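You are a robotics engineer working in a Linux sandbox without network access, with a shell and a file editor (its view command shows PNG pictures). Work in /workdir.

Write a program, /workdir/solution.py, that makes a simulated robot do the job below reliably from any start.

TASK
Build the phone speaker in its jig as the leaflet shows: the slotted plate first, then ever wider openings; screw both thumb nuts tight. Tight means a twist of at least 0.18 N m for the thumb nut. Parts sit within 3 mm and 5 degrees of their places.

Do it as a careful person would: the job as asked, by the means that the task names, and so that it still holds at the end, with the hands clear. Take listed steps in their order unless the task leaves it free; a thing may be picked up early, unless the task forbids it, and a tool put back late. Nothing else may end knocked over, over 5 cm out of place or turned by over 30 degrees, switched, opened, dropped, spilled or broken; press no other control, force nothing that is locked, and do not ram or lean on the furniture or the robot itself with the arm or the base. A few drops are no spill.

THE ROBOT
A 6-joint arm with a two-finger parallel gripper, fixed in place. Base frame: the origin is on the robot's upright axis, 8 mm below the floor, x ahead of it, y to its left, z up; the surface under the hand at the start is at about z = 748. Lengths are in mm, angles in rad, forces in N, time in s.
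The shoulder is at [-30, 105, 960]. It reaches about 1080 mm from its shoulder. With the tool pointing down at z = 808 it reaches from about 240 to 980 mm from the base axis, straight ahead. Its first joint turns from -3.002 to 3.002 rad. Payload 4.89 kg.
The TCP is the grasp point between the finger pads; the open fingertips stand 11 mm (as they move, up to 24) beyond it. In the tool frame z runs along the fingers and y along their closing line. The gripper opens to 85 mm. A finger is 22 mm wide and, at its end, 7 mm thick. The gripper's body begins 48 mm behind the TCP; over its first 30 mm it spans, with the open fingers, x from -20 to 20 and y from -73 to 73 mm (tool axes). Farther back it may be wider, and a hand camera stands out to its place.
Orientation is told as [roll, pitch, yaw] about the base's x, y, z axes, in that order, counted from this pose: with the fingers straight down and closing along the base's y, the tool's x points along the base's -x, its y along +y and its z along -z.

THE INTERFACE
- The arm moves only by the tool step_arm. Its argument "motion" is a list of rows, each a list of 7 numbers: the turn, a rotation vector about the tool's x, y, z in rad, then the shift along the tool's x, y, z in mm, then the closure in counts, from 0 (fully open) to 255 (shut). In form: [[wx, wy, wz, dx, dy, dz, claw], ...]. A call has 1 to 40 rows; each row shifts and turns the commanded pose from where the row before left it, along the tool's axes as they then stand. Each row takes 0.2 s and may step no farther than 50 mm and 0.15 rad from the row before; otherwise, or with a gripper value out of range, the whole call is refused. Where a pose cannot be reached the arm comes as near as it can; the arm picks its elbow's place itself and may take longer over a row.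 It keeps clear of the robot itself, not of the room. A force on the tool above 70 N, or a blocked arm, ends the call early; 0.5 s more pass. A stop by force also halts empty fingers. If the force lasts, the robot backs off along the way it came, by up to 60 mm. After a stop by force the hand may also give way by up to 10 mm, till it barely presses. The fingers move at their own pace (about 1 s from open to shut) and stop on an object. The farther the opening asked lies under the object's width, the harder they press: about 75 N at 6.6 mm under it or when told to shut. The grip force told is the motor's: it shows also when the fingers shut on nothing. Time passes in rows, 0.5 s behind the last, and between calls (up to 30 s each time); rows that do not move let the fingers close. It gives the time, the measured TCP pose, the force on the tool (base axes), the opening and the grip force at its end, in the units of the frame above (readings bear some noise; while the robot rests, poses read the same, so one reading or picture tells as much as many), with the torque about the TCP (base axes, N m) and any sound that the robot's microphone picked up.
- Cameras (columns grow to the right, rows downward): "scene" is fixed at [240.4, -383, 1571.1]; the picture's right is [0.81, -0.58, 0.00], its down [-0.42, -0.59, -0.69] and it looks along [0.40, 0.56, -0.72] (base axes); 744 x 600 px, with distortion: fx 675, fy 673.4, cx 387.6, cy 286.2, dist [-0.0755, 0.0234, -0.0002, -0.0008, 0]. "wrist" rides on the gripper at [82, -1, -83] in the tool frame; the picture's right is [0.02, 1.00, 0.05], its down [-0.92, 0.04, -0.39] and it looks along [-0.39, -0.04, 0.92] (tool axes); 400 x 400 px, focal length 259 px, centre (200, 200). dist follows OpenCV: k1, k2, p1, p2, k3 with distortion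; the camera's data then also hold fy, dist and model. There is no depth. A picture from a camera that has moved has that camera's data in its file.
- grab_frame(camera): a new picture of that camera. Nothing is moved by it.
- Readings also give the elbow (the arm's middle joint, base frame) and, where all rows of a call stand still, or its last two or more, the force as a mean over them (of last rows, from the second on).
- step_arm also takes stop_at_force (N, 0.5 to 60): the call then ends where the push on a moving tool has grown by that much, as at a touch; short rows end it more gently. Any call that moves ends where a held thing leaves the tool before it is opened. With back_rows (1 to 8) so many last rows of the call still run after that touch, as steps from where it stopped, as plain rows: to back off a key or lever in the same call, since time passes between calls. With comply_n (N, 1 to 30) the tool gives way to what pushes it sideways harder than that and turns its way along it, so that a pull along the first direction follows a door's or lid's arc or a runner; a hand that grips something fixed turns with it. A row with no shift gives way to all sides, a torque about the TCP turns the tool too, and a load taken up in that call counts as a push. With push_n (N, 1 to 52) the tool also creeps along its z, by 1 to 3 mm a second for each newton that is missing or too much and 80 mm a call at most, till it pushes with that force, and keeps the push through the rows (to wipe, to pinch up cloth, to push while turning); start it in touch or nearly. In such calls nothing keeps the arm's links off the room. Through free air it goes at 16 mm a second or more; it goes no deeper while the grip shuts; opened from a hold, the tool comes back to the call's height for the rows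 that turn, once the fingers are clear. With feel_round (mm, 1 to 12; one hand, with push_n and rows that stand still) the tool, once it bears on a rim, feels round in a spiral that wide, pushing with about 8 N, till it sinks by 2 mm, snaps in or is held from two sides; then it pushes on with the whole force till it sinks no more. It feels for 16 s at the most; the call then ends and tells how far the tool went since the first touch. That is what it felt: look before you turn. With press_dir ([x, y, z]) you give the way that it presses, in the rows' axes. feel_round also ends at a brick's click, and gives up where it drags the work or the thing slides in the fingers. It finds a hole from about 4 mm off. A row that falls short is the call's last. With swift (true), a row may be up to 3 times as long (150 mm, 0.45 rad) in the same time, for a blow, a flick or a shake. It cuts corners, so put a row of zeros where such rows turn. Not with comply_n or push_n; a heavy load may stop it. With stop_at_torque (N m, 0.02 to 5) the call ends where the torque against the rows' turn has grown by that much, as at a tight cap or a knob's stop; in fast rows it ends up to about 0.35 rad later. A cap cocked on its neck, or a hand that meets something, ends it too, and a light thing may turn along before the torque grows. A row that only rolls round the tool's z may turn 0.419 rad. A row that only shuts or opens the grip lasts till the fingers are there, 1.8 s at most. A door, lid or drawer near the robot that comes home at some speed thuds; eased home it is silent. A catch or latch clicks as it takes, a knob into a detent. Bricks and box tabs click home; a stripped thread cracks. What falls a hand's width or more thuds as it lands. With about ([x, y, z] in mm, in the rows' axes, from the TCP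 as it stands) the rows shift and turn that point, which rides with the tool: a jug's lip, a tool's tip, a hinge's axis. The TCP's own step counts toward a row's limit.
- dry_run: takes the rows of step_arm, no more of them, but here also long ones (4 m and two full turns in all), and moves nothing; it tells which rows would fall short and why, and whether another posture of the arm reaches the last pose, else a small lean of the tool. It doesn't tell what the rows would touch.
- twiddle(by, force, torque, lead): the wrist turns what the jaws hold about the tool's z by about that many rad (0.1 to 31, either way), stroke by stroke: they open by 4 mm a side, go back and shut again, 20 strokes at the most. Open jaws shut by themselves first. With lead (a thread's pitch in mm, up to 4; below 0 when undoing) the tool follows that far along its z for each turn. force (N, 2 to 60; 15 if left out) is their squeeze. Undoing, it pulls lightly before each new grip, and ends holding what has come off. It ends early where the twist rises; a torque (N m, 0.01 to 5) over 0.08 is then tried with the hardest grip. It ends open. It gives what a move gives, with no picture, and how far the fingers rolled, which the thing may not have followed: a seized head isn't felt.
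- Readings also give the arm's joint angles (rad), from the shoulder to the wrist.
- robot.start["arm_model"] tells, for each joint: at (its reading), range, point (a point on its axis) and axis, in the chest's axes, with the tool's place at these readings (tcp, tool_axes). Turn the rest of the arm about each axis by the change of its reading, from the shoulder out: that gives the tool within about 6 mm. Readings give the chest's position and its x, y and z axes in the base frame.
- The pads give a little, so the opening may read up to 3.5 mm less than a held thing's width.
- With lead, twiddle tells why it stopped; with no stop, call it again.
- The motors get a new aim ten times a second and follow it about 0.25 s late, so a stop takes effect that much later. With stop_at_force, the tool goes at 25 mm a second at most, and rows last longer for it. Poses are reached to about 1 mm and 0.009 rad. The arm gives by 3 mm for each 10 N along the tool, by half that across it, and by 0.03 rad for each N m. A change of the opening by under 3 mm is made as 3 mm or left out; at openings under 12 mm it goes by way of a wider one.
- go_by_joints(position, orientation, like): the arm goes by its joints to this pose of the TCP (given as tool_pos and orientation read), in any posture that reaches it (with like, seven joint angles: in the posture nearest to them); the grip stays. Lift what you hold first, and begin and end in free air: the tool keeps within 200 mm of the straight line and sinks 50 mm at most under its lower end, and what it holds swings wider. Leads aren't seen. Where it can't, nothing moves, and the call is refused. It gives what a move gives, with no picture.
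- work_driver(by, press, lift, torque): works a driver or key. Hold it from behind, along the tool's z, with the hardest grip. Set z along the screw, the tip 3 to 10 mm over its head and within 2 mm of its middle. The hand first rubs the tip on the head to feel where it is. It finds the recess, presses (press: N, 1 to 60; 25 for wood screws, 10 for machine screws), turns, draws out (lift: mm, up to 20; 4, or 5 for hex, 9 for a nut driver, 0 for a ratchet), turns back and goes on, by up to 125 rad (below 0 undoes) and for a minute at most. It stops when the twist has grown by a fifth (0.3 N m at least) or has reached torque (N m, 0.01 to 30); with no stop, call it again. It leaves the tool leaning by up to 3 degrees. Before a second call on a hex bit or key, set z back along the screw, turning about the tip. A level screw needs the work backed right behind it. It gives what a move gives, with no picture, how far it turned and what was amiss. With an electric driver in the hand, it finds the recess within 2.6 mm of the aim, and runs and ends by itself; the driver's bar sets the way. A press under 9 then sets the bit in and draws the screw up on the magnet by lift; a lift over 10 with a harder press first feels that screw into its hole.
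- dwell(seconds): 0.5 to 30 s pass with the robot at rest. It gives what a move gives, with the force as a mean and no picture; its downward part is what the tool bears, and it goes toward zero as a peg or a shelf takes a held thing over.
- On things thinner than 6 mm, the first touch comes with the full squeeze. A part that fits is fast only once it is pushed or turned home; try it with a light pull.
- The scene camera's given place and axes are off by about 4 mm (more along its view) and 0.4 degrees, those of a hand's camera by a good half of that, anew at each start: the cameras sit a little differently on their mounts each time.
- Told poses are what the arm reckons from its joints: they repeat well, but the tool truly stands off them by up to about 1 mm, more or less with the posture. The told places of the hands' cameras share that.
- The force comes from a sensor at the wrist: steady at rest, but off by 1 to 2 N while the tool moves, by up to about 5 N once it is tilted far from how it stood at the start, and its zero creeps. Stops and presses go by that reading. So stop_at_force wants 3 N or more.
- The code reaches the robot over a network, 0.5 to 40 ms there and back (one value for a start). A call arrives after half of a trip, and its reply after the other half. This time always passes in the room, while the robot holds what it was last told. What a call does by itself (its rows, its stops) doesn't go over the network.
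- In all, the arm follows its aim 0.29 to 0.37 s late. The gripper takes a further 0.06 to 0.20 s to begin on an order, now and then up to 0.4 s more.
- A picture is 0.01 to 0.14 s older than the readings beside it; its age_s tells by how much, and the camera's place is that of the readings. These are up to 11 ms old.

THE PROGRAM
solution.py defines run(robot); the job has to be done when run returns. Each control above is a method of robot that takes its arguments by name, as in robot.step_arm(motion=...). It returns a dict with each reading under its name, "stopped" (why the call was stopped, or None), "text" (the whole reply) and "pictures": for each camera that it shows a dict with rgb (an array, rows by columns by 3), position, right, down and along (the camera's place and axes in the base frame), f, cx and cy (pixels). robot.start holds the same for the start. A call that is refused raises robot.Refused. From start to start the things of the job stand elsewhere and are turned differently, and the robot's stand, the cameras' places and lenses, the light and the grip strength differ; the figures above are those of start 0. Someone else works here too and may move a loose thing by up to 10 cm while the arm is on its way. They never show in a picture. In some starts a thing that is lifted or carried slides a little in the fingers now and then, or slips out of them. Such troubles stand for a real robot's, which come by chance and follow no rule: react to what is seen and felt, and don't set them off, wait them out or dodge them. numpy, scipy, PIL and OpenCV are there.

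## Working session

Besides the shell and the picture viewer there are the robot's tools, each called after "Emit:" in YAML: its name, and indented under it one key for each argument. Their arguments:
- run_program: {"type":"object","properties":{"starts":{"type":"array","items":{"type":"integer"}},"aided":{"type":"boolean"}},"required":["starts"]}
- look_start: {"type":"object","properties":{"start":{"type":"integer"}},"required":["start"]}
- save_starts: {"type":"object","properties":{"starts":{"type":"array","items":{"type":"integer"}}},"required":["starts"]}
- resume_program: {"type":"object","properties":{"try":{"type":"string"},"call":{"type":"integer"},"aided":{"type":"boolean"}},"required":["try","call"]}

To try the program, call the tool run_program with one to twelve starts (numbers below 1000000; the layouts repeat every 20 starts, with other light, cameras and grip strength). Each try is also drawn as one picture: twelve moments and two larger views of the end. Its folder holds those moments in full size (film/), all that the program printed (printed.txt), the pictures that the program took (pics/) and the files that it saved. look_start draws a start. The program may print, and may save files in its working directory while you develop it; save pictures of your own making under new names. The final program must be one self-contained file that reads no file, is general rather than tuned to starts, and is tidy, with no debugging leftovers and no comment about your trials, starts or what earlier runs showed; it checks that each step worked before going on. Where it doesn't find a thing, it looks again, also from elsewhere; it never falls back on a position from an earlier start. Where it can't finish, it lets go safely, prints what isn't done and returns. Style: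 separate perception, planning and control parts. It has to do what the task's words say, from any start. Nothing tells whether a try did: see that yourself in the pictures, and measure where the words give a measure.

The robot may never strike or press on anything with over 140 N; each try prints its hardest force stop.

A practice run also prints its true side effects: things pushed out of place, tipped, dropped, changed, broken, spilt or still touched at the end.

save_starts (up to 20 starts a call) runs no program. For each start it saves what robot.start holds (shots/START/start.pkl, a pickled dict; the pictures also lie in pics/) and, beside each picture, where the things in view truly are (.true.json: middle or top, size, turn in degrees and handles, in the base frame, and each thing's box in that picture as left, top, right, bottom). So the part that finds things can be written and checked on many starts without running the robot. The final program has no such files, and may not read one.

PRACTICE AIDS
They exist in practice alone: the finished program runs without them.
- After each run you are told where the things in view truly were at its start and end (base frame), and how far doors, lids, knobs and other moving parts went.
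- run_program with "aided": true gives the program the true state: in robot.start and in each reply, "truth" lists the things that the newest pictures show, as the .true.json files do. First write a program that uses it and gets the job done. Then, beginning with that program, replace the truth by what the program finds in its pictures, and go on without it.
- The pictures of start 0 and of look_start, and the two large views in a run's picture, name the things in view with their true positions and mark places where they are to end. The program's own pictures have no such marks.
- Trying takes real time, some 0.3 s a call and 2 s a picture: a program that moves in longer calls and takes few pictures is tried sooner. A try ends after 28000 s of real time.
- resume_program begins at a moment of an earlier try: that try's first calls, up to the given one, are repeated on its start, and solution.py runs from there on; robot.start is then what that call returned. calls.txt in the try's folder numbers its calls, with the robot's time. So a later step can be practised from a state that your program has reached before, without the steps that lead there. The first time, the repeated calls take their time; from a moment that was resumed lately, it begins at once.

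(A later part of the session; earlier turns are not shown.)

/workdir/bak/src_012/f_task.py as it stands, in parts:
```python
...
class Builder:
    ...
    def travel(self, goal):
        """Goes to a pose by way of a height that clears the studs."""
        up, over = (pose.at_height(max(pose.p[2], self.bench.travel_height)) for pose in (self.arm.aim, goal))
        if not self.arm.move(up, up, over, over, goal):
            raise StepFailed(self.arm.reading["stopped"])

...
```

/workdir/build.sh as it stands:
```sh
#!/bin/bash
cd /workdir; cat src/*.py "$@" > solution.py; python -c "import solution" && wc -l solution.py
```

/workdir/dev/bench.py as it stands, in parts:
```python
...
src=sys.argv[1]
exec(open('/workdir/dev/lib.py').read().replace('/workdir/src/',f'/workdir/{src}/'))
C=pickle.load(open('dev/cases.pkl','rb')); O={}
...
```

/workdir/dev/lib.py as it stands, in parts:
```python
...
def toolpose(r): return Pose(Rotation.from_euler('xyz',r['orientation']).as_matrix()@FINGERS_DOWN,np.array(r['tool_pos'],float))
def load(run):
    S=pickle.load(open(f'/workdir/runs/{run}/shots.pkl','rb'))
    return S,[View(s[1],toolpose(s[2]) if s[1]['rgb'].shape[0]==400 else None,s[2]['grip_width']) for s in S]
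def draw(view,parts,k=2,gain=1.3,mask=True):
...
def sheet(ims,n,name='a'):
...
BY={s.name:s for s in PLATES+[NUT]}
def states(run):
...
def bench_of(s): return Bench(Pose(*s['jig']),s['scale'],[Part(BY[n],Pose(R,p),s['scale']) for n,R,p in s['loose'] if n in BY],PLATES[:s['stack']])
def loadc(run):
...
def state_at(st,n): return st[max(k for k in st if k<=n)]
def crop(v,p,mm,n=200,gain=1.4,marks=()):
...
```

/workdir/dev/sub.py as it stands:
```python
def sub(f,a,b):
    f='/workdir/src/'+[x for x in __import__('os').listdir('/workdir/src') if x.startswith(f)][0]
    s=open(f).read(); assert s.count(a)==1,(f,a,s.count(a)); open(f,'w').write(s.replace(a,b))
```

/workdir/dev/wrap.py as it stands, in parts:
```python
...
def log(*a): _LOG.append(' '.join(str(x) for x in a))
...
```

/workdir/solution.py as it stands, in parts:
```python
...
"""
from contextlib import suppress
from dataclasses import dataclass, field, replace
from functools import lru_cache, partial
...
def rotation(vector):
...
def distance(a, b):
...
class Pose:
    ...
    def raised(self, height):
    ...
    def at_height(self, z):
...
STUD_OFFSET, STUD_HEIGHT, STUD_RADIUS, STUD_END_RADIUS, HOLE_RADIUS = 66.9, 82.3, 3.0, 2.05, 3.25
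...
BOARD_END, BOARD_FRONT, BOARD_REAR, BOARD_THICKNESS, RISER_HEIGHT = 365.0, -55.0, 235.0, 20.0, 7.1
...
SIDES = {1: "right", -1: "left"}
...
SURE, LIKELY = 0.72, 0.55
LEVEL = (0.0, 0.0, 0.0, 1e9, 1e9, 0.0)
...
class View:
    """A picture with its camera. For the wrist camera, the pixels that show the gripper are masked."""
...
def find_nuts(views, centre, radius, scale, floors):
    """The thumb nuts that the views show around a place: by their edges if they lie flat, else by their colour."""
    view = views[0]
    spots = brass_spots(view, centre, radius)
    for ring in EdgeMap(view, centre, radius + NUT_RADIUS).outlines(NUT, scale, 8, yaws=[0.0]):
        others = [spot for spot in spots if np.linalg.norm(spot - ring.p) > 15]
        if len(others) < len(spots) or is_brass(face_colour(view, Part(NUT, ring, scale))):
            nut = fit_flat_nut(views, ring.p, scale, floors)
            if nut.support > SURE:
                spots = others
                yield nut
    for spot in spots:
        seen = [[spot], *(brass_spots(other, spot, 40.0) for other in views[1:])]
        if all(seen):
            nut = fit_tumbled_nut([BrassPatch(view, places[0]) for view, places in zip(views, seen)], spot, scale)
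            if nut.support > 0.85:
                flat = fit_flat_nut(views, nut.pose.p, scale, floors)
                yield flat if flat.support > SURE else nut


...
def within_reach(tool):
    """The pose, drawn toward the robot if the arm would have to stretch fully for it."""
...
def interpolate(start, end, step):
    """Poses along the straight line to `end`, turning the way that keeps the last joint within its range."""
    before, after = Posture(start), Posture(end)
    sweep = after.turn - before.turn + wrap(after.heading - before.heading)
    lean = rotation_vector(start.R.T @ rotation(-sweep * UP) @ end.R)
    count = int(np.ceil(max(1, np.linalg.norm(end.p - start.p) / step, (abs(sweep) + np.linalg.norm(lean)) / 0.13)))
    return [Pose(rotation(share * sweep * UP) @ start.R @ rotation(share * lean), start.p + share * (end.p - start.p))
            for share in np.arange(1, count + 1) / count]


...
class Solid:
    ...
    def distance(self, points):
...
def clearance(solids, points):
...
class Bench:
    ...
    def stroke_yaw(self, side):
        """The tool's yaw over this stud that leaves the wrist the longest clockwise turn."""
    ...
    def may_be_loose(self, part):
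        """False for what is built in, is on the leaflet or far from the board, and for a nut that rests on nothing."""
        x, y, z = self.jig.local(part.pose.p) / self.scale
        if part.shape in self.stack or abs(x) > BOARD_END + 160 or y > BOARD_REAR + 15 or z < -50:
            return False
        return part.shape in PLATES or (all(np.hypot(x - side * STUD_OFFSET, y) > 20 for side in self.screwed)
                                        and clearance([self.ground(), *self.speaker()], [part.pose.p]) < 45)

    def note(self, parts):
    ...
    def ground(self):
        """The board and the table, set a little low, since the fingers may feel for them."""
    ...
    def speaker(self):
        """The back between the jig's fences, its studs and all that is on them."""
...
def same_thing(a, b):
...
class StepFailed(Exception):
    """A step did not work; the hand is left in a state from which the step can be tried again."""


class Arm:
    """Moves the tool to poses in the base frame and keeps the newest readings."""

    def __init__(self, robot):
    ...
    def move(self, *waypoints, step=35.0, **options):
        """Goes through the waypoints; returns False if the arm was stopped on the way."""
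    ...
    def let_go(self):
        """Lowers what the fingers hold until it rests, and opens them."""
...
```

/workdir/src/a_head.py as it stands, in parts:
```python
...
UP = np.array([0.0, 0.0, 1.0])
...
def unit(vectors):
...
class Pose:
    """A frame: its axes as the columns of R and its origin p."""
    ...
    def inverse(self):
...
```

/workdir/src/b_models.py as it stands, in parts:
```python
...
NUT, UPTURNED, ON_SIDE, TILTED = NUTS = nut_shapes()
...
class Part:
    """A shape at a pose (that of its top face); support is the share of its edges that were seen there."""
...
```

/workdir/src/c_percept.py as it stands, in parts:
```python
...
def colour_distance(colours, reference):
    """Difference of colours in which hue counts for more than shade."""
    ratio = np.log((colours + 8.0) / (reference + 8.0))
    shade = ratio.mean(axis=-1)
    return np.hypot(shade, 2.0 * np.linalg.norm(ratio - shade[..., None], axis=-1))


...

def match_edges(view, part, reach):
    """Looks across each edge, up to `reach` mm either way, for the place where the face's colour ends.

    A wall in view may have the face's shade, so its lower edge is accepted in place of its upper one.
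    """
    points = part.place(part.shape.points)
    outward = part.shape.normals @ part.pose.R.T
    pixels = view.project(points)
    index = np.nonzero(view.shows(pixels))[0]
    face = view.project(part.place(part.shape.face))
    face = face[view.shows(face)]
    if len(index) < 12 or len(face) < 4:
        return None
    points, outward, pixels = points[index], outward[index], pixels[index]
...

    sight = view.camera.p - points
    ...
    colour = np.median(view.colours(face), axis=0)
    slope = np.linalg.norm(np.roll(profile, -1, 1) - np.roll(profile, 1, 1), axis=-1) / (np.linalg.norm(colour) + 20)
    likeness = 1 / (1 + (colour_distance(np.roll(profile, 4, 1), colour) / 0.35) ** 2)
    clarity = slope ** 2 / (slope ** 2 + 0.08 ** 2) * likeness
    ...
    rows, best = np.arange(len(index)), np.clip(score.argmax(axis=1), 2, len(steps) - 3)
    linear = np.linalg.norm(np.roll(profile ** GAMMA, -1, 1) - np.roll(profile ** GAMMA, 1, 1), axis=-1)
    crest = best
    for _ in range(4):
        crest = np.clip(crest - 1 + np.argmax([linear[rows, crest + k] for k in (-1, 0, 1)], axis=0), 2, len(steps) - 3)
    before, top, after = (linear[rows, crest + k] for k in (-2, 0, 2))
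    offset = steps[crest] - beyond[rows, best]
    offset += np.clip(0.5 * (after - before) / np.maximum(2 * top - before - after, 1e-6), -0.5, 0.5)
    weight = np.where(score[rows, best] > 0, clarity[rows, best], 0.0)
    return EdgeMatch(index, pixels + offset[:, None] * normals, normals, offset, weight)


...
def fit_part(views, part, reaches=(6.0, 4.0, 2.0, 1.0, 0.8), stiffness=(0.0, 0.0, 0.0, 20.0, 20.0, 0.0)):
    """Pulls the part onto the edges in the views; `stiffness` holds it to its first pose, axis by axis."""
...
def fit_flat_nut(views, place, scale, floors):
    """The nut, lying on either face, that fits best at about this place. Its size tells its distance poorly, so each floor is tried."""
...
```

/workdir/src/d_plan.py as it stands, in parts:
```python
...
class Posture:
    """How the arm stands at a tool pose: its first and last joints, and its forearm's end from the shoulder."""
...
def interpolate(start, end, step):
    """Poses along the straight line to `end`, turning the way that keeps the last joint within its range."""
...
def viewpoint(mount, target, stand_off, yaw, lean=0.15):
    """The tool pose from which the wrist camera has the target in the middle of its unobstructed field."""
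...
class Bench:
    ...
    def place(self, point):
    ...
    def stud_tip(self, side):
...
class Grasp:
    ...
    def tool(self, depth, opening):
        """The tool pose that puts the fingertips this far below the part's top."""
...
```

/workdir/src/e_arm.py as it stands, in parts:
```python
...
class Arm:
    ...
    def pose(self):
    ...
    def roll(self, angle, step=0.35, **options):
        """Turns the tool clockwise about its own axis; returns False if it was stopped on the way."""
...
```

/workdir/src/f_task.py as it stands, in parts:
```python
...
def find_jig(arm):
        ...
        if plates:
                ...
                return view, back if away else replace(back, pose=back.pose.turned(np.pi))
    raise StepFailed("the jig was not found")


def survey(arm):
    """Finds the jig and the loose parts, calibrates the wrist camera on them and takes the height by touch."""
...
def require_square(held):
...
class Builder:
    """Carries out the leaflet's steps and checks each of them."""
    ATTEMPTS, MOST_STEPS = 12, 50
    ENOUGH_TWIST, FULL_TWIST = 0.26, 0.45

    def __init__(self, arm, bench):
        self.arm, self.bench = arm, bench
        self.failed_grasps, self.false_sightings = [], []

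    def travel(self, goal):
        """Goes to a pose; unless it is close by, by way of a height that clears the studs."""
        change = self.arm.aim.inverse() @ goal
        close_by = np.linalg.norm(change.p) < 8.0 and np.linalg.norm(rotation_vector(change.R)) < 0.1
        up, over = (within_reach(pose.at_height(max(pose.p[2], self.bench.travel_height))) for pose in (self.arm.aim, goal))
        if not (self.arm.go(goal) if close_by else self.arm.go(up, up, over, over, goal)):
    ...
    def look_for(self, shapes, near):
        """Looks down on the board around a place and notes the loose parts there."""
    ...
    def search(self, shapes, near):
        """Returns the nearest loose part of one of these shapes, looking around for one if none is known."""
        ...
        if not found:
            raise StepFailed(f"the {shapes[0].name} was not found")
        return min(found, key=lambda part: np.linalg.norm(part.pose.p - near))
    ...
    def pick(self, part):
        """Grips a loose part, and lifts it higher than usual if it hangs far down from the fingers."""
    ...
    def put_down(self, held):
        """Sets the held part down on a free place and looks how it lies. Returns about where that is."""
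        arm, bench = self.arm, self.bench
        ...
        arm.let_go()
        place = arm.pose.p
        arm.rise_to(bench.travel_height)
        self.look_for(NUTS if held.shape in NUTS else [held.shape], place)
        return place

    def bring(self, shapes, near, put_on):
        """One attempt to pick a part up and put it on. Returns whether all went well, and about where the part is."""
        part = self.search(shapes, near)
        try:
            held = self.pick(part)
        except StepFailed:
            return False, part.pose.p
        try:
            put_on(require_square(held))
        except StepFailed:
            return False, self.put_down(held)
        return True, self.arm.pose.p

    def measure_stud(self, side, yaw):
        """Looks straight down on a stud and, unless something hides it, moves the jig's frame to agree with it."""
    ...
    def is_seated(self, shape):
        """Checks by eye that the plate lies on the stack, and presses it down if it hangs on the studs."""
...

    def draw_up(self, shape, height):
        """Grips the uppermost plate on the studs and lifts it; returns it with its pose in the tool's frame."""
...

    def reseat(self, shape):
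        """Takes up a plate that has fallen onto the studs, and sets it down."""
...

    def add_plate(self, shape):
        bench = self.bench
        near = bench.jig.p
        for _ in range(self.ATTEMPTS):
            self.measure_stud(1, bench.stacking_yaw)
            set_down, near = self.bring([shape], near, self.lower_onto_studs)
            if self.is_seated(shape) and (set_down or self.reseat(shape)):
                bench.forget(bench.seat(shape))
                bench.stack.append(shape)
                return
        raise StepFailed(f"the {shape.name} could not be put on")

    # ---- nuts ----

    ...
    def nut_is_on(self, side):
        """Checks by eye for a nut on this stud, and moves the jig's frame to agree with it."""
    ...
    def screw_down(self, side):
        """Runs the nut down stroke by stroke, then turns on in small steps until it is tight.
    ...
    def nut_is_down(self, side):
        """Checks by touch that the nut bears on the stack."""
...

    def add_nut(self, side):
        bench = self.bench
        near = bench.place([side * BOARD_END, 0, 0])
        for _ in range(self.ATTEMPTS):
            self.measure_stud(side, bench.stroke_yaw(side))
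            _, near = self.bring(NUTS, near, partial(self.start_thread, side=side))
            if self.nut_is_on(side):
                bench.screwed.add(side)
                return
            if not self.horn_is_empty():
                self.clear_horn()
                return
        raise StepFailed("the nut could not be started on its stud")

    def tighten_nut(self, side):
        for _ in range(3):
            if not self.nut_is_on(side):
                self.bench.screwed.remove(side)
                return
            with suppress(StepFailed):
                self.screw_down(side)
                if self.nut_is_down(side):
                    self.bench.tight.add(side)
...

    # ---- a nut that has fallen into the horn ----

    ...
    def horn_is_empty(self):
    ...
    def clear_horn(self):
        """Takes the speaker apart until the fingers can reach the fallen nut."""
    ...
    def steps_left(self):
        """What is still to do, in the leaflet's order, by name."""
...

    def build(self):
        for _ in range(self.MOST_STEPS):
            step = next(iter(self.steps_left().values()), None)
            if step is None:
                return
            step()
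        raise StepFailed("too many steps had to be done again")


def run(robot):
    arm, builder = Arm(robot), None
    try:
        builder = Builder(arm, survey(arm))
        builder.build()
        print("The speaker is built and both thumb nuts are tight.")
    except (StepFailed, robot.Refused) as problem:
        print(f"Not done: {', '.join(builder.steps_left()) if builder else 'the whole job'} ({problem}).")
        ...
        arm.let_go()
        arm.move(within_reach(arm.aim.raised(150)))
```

```bash
cd /workdir && rm -rf bak/v? && python - <<'E'
exec(open('dev/sub.py').read())
sub('c','''    """Difference of colours in which hue counts for more than shade."""
    ratio = np.log((colours + 8.0) / (reference + 8.0))
''','''    """Difference of colours in which hue counts for more than shade, and a nearly empty channel for little."""
    colours, reference = (np.maximum(each, 0.25 * each.max(axis=-1, keepdims=True)) for each in (colours, reference))
    ratio = np.log((colours + 8.0) / (reference + 8.0))
''')
sub('c','''    linear = np.linalg.norm(np.roll(profile ** GAMMA, -1, 1) - np.roll(profile ** GAMMA, 1, 1), axis=-1)
    crest = best
    for _ in range(4):
        crest = np.clip(crest - 1 + np.argmax([linear[rows, crest + k] for k in (-1, 0, 1)], axis=0), 2, len(steps) - 3)
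    before, top, after = (linear[rows, crest + k] for k in (-2, 0, 2))
    offset = steps[crest] - beyond[rows, best]
    offset += np.clip(0.5 * (after - before) / np.maximum(2 * top - before - after, 1e-6), -0.5, 0.5)
''','''    offset = steps[0] + nearest_crests(slopes(profile ** GAMMA), best) / 2 - beyond[rows, best]
''')
sub('c','''    slope = np.linalg.norm(np.roll(profile, -1, 1) - np.roll(profile, 1, 1), axis=-1) / (np.linalg.norm(colour) + 20)
''','''    slope = slopes(profile) / (np.linalg.norm(colour) + 20)
''')
sub('c','''def match_edges(view, part, reach):''','''def slopes(profiles):
    return np.linalg.norm(np.roll(profiles, -1, 1) - np.roll(profiles, 1, 1), axis=-1)


def nearest_crests(values, columns):
    """For each row, the place of the crest next to the given column, to a fraction of a column."""
    rows, last = np.arange(len(values)), values.shape[1] - 3
    for _ in range(2):
        columns = np.clip(columns - 1 + np.argmax([values[rows, columns + k] for k in (-1, 0, 1)], axis=0), 2, last)
    before, top, after = (values[rows, columns + k] for k in (-2, 0, 2))
    return columns + np.clip((after - before) / np.maximum(2 * top - before - after, 1e-6), -1, 1)


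def match_edges(view, part, reach):''')
sub('c','''    A wall in view may have the face's shade, so its lower edge is accepted in place of its upper one.
''','''    A wall in view may have the face's shade, so its lower edge is accepted in place of its upper one.
    The exact place is taken in linear light, where blur does not shift it toward the darker side.
''')
E
cat > /tmp/v.py <<'E'
exec(open('/workdir/dev/lib.py').read())
C=pickle.load(open('dev/cases.pkl','rb')); ims=[]
for run,k in (('028_start100',100),('015_start120',145),('015_start120',166),('016_start127',59),('025_start135',59),('028_start100',58),('014_start118',51),('014_start116',25),('014_start115',38),('012_start106',35),('016_start126',50),('028_start103',142)):
    S,V,st=loadc(run); b=bench_of(state_at(st,S[k][0]))
    kind,ks,name,R,p=next((c for c in C[run] if c[1][-1]==k),('on',[k],'thumb nut',np.eye(3),b.stud_tip(1)+10*UP)); vs=[V[j] for j in ks]
    f=fit_part(vs,Part(NUT,Pose(R,p),b.scale),(4.,2.,1.,.8),LEVEL) if kind=='on' else fit_flat_nut(vs,p-3*UP,b.scale,b.floors) if 'nut' in name else fit_part(vs,Part(BY[name],Pose(R,p),b.scale),(3.,2.,1.,.8))
    m=match_edges(V[k],f,.8); good=m.index[(abs(m.offset)<1)&(m.weight>.15)]
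    print(run,k,kind,f.shape.name,round(f.support,2))
    ims.append(crop(V[k],f.pose.p,25 if 'nut' in name else 95,300,1.6,marks=f.place(f.shape.points[good])))
sheet(ims,4)
E
python /tmp/v.py
```

```text
028_start100 100 nut1 thumb nut 0.7
015_start120 145 on thumb nut 0.45
015_start120 166 on thumb nut 0.48
016_start127 59 tumbled thumb nut 1.0
025_start135 59 tumbled thumb nut 1.0
028_start100 58 seat horn plate 6 0.72
014_start118 51 seat horn plate 3 0.73
014_start116 25 held slotted plate 0.6
014_start115 38 plate1 horn plate 1 0.7
012_start106 35 plate2 horn plate 3 0.79
016_start126 50 seat horn plate 6 0.71
028_start103 142 on thumb nut 1.0
```

View /workdir/dev/a.png

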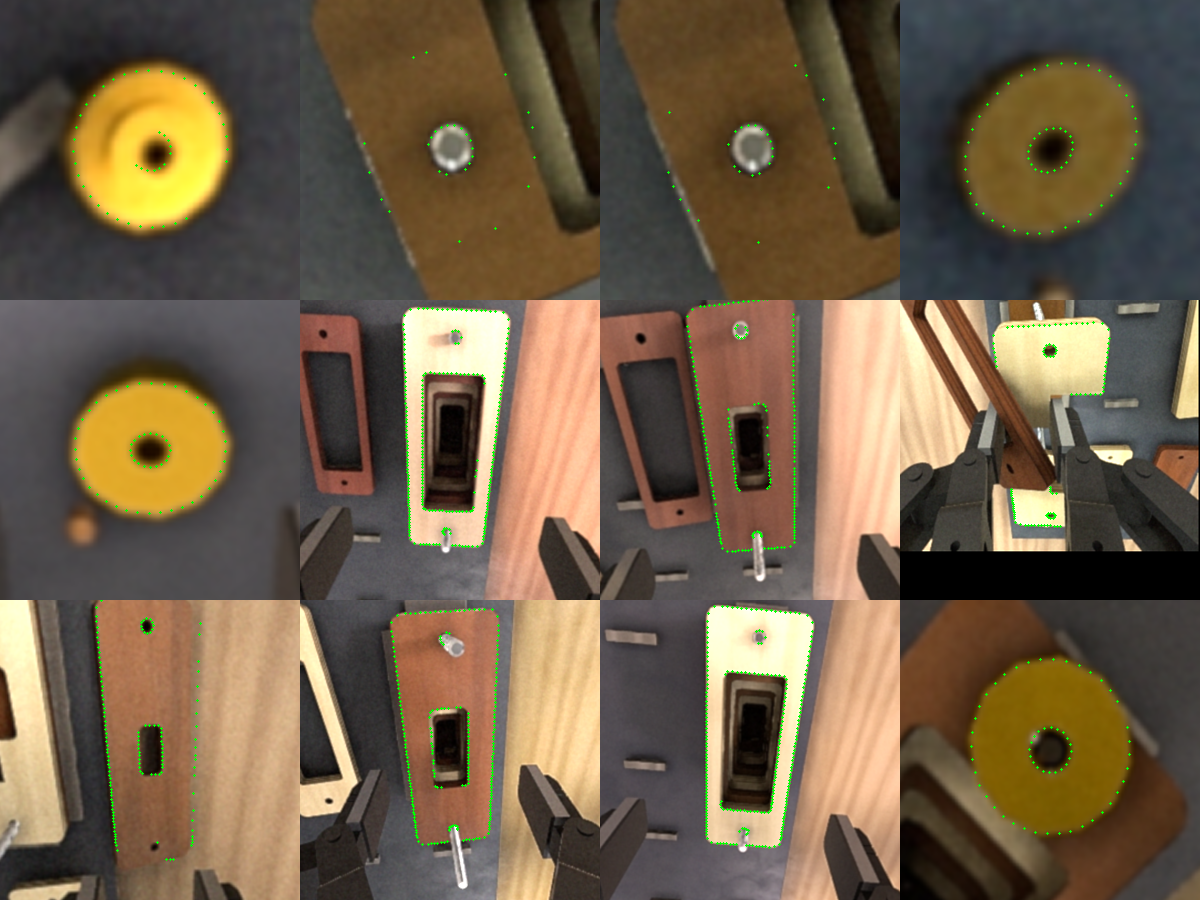

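```bash
cd /workdir && cat > /tmp/v.py <<'E'
exec(open('/workdir/dev/lib.py').read())
def tp(p,o): return toolpose(dict(tool_pos=p,orientation=o))
for P in (tp([691.8,393.3,914.1],[0.002,0.955,1.794]),tp([711.0,400.4,948.8],[-0.04,0.668,1.222])):
    q=Posture(P); print(np.hypot(q.out,q.up),q.up,q.turn)
S,V,st=loadc('028_start100'); b=bench_of(list(st.values())[-1]); mount=V[1].tool.inverse()@V[1].told
A=tp([691.8,393.3,914.1],[0.002,0.955,1.794]); G=viewpoint(mount,np.array([692.1,393.2,b.board_height]),340.,b.heading)
for P in interpolate(A,G,35): q=Posture(P); print(P.p,round(np.hypot(q.out,q.up)),round(q.up),round(q.turn,2))
C=pickle.load(open('dev/cases.pkl','rb')); o=[]
for run,cases in C.items():
    T=[c for c in cases if c[0]=='tumbled']
    if not T: continue
    S,V,st=loadc(run); b=bench_of(list(st.values())[-1])
    for kind,ks,name,R,p in T:
        vs=[V[k] for k in ks if unit(V[k].camera.p-p)[2]>0.6]; o.append((round(fit_flat_nut(vs,p-3*UP,b.scale,b.floors).support,2),len(vs),run[1:3]+run[-4:],ks[-1]))
print(sorted(o)[-12:])
E
python /tmp/v.py
```

```text
745.5334514274186 142.03191747352645 0.9413298683934452
816.3564820130906 227.83602956270096 0.6039051900179115Traceback (most recent call last):
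  File "/tmp/v.py", line 5, in <module>
    S,V,st=loadc('028_start100'); b=bench_of(list(st.values())[-1]); mount=V[1].tool.inverse()@V[1].told
                                                                           ^^^^^^^^^^^^^^^^^
AttributeError: 'NoneType' object has no attribute 'inverse'
```

```bash
cd /workdir && sed -i 's/V\[1\]/V[0]/g' /tmp/v.py && python /tmp/v.py
```

```text
745.5334514274186 142.03191747352645 0.9413298683934452
816.3564820130906 227.83602956270096 0.6039051900179115
[695.31 394.58 920.03] 764 159 0.88
[698.82 395.86 925.96] 779 175 0.82
[702.33 397.14 931.89] 793 190 0.76
[705.84 398.43 937.82] 804 204 0.71
[709.35 399.71 943.75] 814 217 0.66
[712.85 400.99 949.68] 821 229 0.6
[716.36 402.27 955.62] 826 241 0.55
[719.87 403.55 961.55] 829 251 0.5
[723.38 404.83 967.48] 831 261 0.44
[726.89 406.11 973.41] 830 270 0.38
[730.4  407.39 979.34] 829 278 0.32
[733.91 408.68 985.27] 825 285 0.25
[737.42 409.96 991.2 ] 821 292 0.18
[740.93 411.24 997.13] 815 297 0.11
[ 744.44  412.52 1003.06] 808 302 0.03
[ 747.94  413.8  1008.99] 801 306 -0.05
[ 751.45  415.08 1014.92] 794 309 -0.14
[(0.39, 2, '28t100', 82), (0.4, 1, '15t122', 119), (0.4, 1, '28t101', 100), (0.42, 1, '16t126', 81), (0.42, 1, '28t100', 81), (0.43, 1, '15t123', 93), (0.43, 2, '25t134', 117), (0.55, 1, '15t123', 76), (0.6, 1, '25t134', 116), (1.0, 1, '16t127', 58), (1.0, 2, '16t127', 59), (1.0, 2, '25t135', 59)]
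```

```bash
cd /workdir && cat > /tmp/ed.py <<'E'
exec(open('dev/sub.py').read())
sub('d','''    """Poses along the straight line to `end`, turning the way that keeps the last joint within its range."""''','''    """Poses within reach along the line to `end`, turning the way that keeps the last joint within its range."""''')
sub('d','''    count = int(np.ceil(max(1, np.linalg.norm(end.p - start.p) / step, (abs(sweep) + np.linalg.norm(lean)) / 0.13)))
    return [Pose(rotation(share * sweep * UP) @ start.R @ rotation(share * lean), start.p + share * (end.p - start.p))
            for share in np.arange(1, count + 1) / count]
''','''    count = max(1, int(np.ceil(max(distance(start, end) / step, abs(sweep) / 0.13) + np.linalg.norm(lean) / 0.13)))
    return [within_reach(Pose(rotation(share * sweep * UP) @ start.R @ rotation(share * lean),
                              start.p + share * (end.p - start.p)))
            for share in np.arange(1, count + 1) / count]
''')
sub('f','''        up, over = (within_reach(pose.at_height(max(pose.p[2], self.bench.travel_height))) for pose in (self.arm.aim, goal))''','''        up, over = (pose.at_height(max(pose.p[2], self.bench.travel_height)) for pose in (self.arm.aim, goal))''')
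sub('f','arm.move(within_reach(arm.aim.raised(150)))','arm.move(arm.aim.raised(150))')
sub('c','yield flat if flat.support > SURE else nut','yield flat if flat.support > (LIKELY if len(views) > 1 else SURE) else nut')
sub('d','''        return part.shape in PLATES or (all(np.hypot(x - side * STUD_OFFSET, y) > 20 for side in self.screwed)
                                        and clearance([self.ground(), *self.speaker()], [part.pose.p]) < 45)
''','''        if part.shape in PLATES:
            return True
        on_stud = any(np.hypot(x - side * STUD_OFFSET, y) < (20 if side in self.screwed else 6) for side in SIDES)
        return not on_stud and clearance([self.ground(), *self.speaker()], [part.pose.p]) < 45
''')

sub('a','from contextlib import suppress\n','from collections import Counter\nfrom contextlib import suppress\n')
sub('e','''can be tried again."""
''','''can be tried again."""


class NotFound(Exception):
    """A thing was not seen from any of the places that were tried."""
''')
sub('f','raise StepFailed("the jig was not found")','raise NotFound("the jig was not found")')
sub('f','raise StepFailed(f"the {shapes[0].name} was not found")','raise NotFound(f"the {shapes[0].name} was not found")')
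sub('f','    ATTEMPTS, MOST_STEPS = 12, 50\n','    ATTEMPTS = 16\n')
sub('f','''        self.failed_grasps, self.false_sightings = [], []

    def travel''','''        self.failed_grasps, self.false_sightings = [], []
        self.last_had = None

    def travel''')
sub('f','''        """Sets the held part down on a free place and looks how it lies. Returns about where that is."""''','''        """Sets the held part down on a free place, unless it has slipped out, and looks how it lies."""''')
sub('f','''        place = arm.pose.p
        arm.rise_to(bench.travel_height)
        self.look_for(NUTS if held.shape in NUTS else [held.shape], place)
        return place
''','''        self.last_had = arm.pose.p
        arm.rise_to(bench.travel_height)
        self.look_for(NUTS if held.shape in NUTS else [held.shape], self.last_had)
''')
s=open('src/f_task.py').read()
def cut(a,b,new):
    global s
    i=s.index(a); j=s.index(b,i); s=s[:i]+new+s[j:]
cut('    def bring(','    def measure_stud(','''    def bring(self, shapes, near, put_on):
        """Picks a part up and puts it on; returns whether that went well. If not, the part is left lying."""
        part = self.search(shapes, near if self.last_had is None else self.last_had)
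        self.last_had = part.pose.p
        with suppress(StepFailed):
            held = self.pick(part)
            with suppress(StepFailed):
                put_on(require_square(held))
                self.last_had = None
                return True
            self.put_down(held)
        return False

''')
cut('    def reseat(','    # ---- nuts','''    def add_plate(self, shape):
        """Puts a plate on. One that has slipped and fallen onto the studs is taken up again and set down."""
        bench = self.bench
        self.measure_stud(1, bench.stacking_yaw)
        if not self.bring([shape], bench.jig.p, self.lower_onto_studs):
            self.require_seated(shape)
            self.draw_up(shape, 10.0)
            self.arm.let_go()
        self.require_seated(shape)
        bench.stack.append(shape)

''')
s=s.replace('''    def draw_up(''','''    def require_seated(self, shape):
        if not self.is_seated(shape):
            raise StepFailed(f"the {shape.name} did not get onto the stack")

    def draw_up(''')
cut('    def add_nut(','    # ---- a nut that','''    def add_nut(self, side):
        bench = self.bench
        if not self.nut_is_on(side):
            self.measure_stud(side, bench.stroke_yaw(side))
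            self.bring(NUTS, bench.place([side * BOARD_END, 0, 0]), partial(self.start_thread, side=side))
        if self.nut_is_on(side):
            bench.screwed.add(side)
        elif self.horn_is_empty():
            raise StepFailed("the nut did not get onto its stud")
        else:
            self.clear_horn()

    def tighten_nut(self, side):
        if not self.nut_is_on(side):
            self.bench.screwed.remove(side)
            raise StepFailed("the nut is not on its stud")
        self.screw_down(side)
        if not self.nut_is_down(side):
            raise StepFailed("the nut does not bear on the stack")
        self.bench.tight.add(side)

''')
cut('    def build(','def run(','''    def build(self):
        """Keeps trying the first step that is left, but none more often than ATTEMPTS times."""
        attempts = Counter()
        while self.steps_left():
            name, step = next(iter(self.steps_left().items()))
            attempts[name] += 1
            if attempts[name] > self.ATTEMPTS:
                raise StepFailed(f"all attempts to {name} failed")
            with suppress(StepFailed):
                step()


''')
s=s.replace('except (StepFailed, robot.Refused) as problem','except (StepFailed, NotFound, robot.Refused) as problem')
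open('src/f_task.py','w').write(s)
E
python /tmp/ed.py && ./build.sh && python -c "import solution" && python -m pyflakes solution.py; cat > dev/resurvey.py <<'E'
# replays the survey of recorded runs on their pictures
import sys
src=sys.argv[1]
exec(open('/workdir/dev/lib.py').read().replace('/workdir/src/',f'/workdir/{src}/'))
class Fake:
    def __init__(s,S,z): s.S=S; s.k=0; s.correction=Pose(); s.z=z; v=s.look(); s.mount=v.tool.inverse()@v.told; s.aim=v.tool
    def look(s):
        x=s.S[s.k]; s.k+=1; return View(x[1],toolpose(x[2]),x[2]['grip_width'],s.correction)
    def look_from_scene(s): s.k+=1; return View(s.S[s.k-1][1])
    def go(s,*a): pass
    rise_to=go
    def surface_height(s,p,*a): s.dz=p[2]-s.z; return s.z
for run in sys.argv[2:]:
    run=run.split('/')[-1]; S=pickle.load(open(f'runs/{run}/shots.pkl','rb')); st=list(states(run).values())[0]; b0=bench_of(st)
    a=Fake(S,b0.jig.p[2]); b=survey(a)
    d=[distance(p.pose,q.pose) for p in b.loose for q in b0.loose if same_thing(p,q)]
    print(run,a.k,len(b.loose),len(b0.loose),len(d),f"dL {160*(b.scale-b0.scale):.2f} dz {a.dz:.1f} djig {distance(b.jig,b0.jig):.2f} dparts {max(d):.1f} corr",a.correction.p-st['corr'][1],f"smin {min(p.support for p in b.loose):.2f}",[p.shape.name for p in b.loose if p.shape not in PLATES+[NUT]])
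E
export OMP_NUM_THREADS=1; python dev/resurvey.py src runs/017_* runs/028_* runs/025_* > /tmp/o1 & python dev/resurvey.py src runs/024_* runs/012_* runs/016_start12[67] runs/015_start12[23] runs/014_start11[89] > /tmp/o2; wait; cat /tmp/o1 /tmp/o2
```

```text
1760 solution.py
017_start128 8 10 10 10 dL 0.13 dz 0.4 djig 0.19 dparts 12.2 corr [-0.01  0.05  0.14] smin 0.98 []
017_start129 8 10 9 9 dL 0.15 dz 1.1 djig 0.65 dparts 0.5 corr [0.01 0.18 0.04] smin 0.96 []
017_start130 8 10 10 10 dL 0.05 dz 2.1 djig 0.14 dparts 0.2 corr [ 0.01 -0.01  0.05] smin 0.99 []
017_start131 8 10 10 10 dL 0.08 dz 3.3 djig 0.57 dparts 11.9 corr [-0.03 -0.08  0.1 ] smin 0.98 []
017_start132 8 10 10 10 dL 0.12 dz -3.6 djig 0.08 dparts 0.4 corr [0.07 0.01 0.07] smin 0.98 []
017_start133 8 10 10 10 dL 0.06 dz -2.4 djig 0.37 dparts 11.9 corr [-0.1  -0.05  0.04] smin 0.98 []
028_start100 8 10 10 10 dL 0.14 dz 2.6 djig 0.06 dparts 12.3 corr [ 0.03  0.05 -0.02] smin 0.96 []
028_start101 11 9 10 9 dL -0.01 dz 4.9 djig 1.10 dparts 10.9 corr [0.05 0.07 0.5 ] smin 0.89 ['thumb nut on its side']
028_start102 8 10 8 8 dL 0.10 dz -0.3 djig 0.13 dparts 0.5 corr [ 0.06 -0.05  0.17] smin 0.97 []
028_start103 8 10 10 10 dL 0.08 dz 3.1 djig 0.18 dparts 11.9 corr [0.02 0.01 0.02] smin 0.97 []
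025_start120 8 10 10 10 dL 0.06 dz 3.3 djig 0.14 dparts 0.1 corr [ 0.09  0.05 -0.02] smin 0.99 []
025_start121 8 10 10 10 dL 0.08 dz -0.2 djig 0.18 dparts 0.2 corr [ 0.01 -0.    0.01] smin 0.98 []
025_start124 8 10 10 10 dL 0.06 dz 2.6 djig 0.42 dparts 0.2 corr [-0.    0.02  0.  ] smin 0.99 []
025_start125 8 10 10 10 dL 0.12 dz 4.8 djig 0.40 dparts 0.3 corr [-0.    0.17 -0.07] smin 0.98 []
025_start134 8 10 10 10 dL 0.05 dz -2.4 djig 0.18 dparts 12.0 corr [-0.13 -0.07  0.06] smin 0.99 []
025_start135 8 10 10 10 dL 0.13 dz 2.4 djig 0.06 dparts 0.6 corr [0.05 0.12 0.01] smin 0.97 []
024_start112 8 10 10 10 dL 0.08 dz 0.7 djig 0.14 dparts 0.3 corr [-0.01  0.06  0.03] smin 0.98 []
024_start113 8 10 10 10 dL 0.11 dz 3.1 djig 0.08 dparts 0.2 corr [ 0.06  0.07 -0.03] smin 0.97 []
024_start114 8 10 10 10 dL 0.06 dz -2.3 djig 0.18 dparts 12.0 corr [-0.05  0.02 -0.04] smin 0.98 []
024_start115 8 10 10 10 dL 0.06 dz -1.2 djig 0.20 dparts 0.4 corr [ 0.1   0.05 -0.03] smin 0.97 []
024_start116 8 10 10 10 dL 0.11 dz 3.6 djig 0.08 dparts 0.5 corr [-0.03  0.05 -0.05] smin 0.99 []
024_start117 8 10 10 10 dL 0.07 dz 1.3 djig 0.09 dparts 0.2 corr [-0.05  0.02 -0.03] smin 0.98 []
012_start102 8 10 8 8 dL 0.06 dz -0.1 djig 0.14 dparts 86.9 corr [ 0.01  0.   -0.04] smin 0.97 []
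012_start104 8 10 10 10 dL 0.08 dz -0.9 djig 0.15 dparts 5.3 corr [ 0.01  0.09 -0.07] smin 0.98 []
012_start105 8 10 10 10 dL 0.07 dz 1.3 djig 0.14 dparts 2.0 corr [ 0.01 -0.01  0.04] smin 0.99 []
012_start106 8 10 10 10 dL 0.07 dz 0.5 djig 0.22 dparts 4.2 corr [ 0.01  0.04 -0.04] smin 0.98 []
012_start108 8 10 10 10 dL 0.17 dz 1.7 djig 0.05 dparts 7.2 corr [ 0.03  0.16 -0.05] smin 0.97 []
012_start109 8 10 10 10 dL 0.17 dz -1.9 djig 0.17 dparts 4.2 corr [-0.    0.05 -0.  ] smin 0.98 []
012_start110 8 10 10 10 dL 0.08 dz -2.0 djig 0.40 dparts 9.8 corr [0.01 0.11 0.01] smin 0.93 []
012_start111 8 10 10 10 dL 0.11 dz 0.1 djig 0.30 dparts 5.0 corr [ 0.01 -0.04 -0.  ] smin 0.98 []
016_start126 8 10 10 10 dL 0.09 dz -2.7 djig 0.05 dparts 0.3 corr [ 0.03  0.05 -0.07] smin 0.98 []
016_start127 8 10 10 10 dL 0.13 dz -1.6 djig 0.07 dparts 12.8 corr [-0.01  0.06  0.14] smin 0.97 []
015_start122 8 10 10 10 dL 0.10 dz -3.2 djig 0.12 dparts 32.4 corr [ 0.03  0.02 -0.06] smin 0.98 []
015_start123 8 10 10 10 dL 0.04 dz 0.7 djig 0.23 dparts 0.4 corr [-0.02 -0.01  0.04] smin 0.95 []
014_start118 8 10 10 10 dL 0.07 dz -0.2 djig 0.19 dparts 9.2 corr [ 0.04  0.04 -0.04] smin 0.99 []
014_start119 8 10 10 10 dL 0.11 dz 3.8 djig 0.19 dparts 3.2 corr [ 0.02 -0.04  0.03] smin 0.98 []
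python3.13: No module named pyflakes
```

```bash
cd /workdir && head -30 runs/028_start101/log.txt | cut -c1-140; cat > /tmp/v.py <<'E'
exec(open('/workdir/dev/lib.py').read())
S,V=load('028_start101')
sheet([draw(V[k],[],1,1.2) for k in range(2,8)],3)
E
python /tmp/v.py
```

```text
  #1 shot 0 wrist
  #2 shot 1 scene
  #3 t6.0 step16  p[633.2,202.1,1094.4] o[0.0,0.152,0.295] F[-0.3,0.6,-0.1] T[-0.08,-0.04,0.02] w85.2 g0.1 
  #4 shot 2 wrist
<< find_jig [. <speaker back [533.09 170.18 790.92] rv[-0.  0.] yaw -82.38 s0.82>] 
  #5 t11.6 step7  p[628.1,408.9,1015.8] o[-0.002,0.154,0.132] F[-0.5,-0.4,0.3] T[0.08,-0.07,-0.01] w85.2 g0.0 
  #6 shot 3 wrist
  #7 t14.8 step13  p[686.4,-22.3,1015.2] o[0.002,0.153,0.135] F[-0.3,-0.1,0.0] T[0.03,-0.04,0.0] w85.2 g0.0 
  #8 shot 4 wrist
  #9 t16.9 step7  p[657.2,194.2,1015.5] o[-0.003,0.153,0.133] F[-0.5,0.1,0.0] T[0.02,-0.11,0.01] w85.2 g0.1 
  #10 shot 5 wrist
<< size_factor 1.02 
  #11 t23.2 step14  p[532.0,169.7,922.2] o[0.002,-0.002,-1.444] F[0.3,0.1,0.2] T[0.0,0.02,0.01] w85.2 g0.0 
  #12 shot 6 wrist
  #13 t28.9 step25  p[532.1,170.1,922.2] o[0.003,-0.004,1.705] F[0.1,-0.1,0.3] T[0.01,0.0,0.01] w85.2 g0.0 
  #14 shot 7 wrist
  #15 t30.7 step4  p[530.5,170.7,834.9] o[0.0,-0.002,1.704] F[-0.1,0.0,0.9] T[0.0,-0.04,0.01] w24.4 g0.0 
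  #16 t32.1 step4 {'stop_at_force': 4} p[530.3,171.0,814.6] o[-0.002,-0.002,1.704] F[-0.1,-0.1,0.4] T[0.01,-0.03,0.01] w24.4 g0.1 
  #17 t35.3 step20 {'stop_at_force': 4} p[530.5,170.6,804.3] o[0.0,-0.002,1.704] F[0.3,0.1,0.1] T[-0.01,0.02,0.02] w24.4 g0.1 stopped in row
  #18 t36.4 step2  p[530.8,169.9,844.7] o[-0.002,-0.002,1.704] F[0.5,-0.1,-0.5] T[0.03,0.05,0.0] w24.4 g0.0 
  #19 t37.6 step3  p[530.1,170.2,915.4] o[-0.002,-0.002,1.704] F[0.0,-0.1,-0.2] T[0.02,-0.02,-0.02] w24.4 g0.0 
<< fit_tumbled_nut <thumb nut on its side [638.12 -17.32 832.92] rv[0.   2.63] yaw 169.87 s0.46> 
<< survey <bench [530.62 170.35 779.76] rv[0. 0.] yaw -82.50 L156.28 [<horn plate 6 [624.68 191.62 783.61] rv[-0.93  0.02] yaw 87.87 s0.99> 
>> add_plate [slotted plate]
>> measure_stud [1 1.70]
  #20 t40.2 step5  p[533.3,181.7,905.8] o[0.0,-0.002,1.704] F[0.0,-0.6,0.5] T[0.08,-0.01,0.01] w24.4 g0.1 
  #21 shot 8 wrist
<< find_stud [539.35 105.36 860.14] moved [ 0.2 -0.2  0. ]
<< measure_stud None 
>> search [[slotted plate] [530.62 170.35 779.76]]
```

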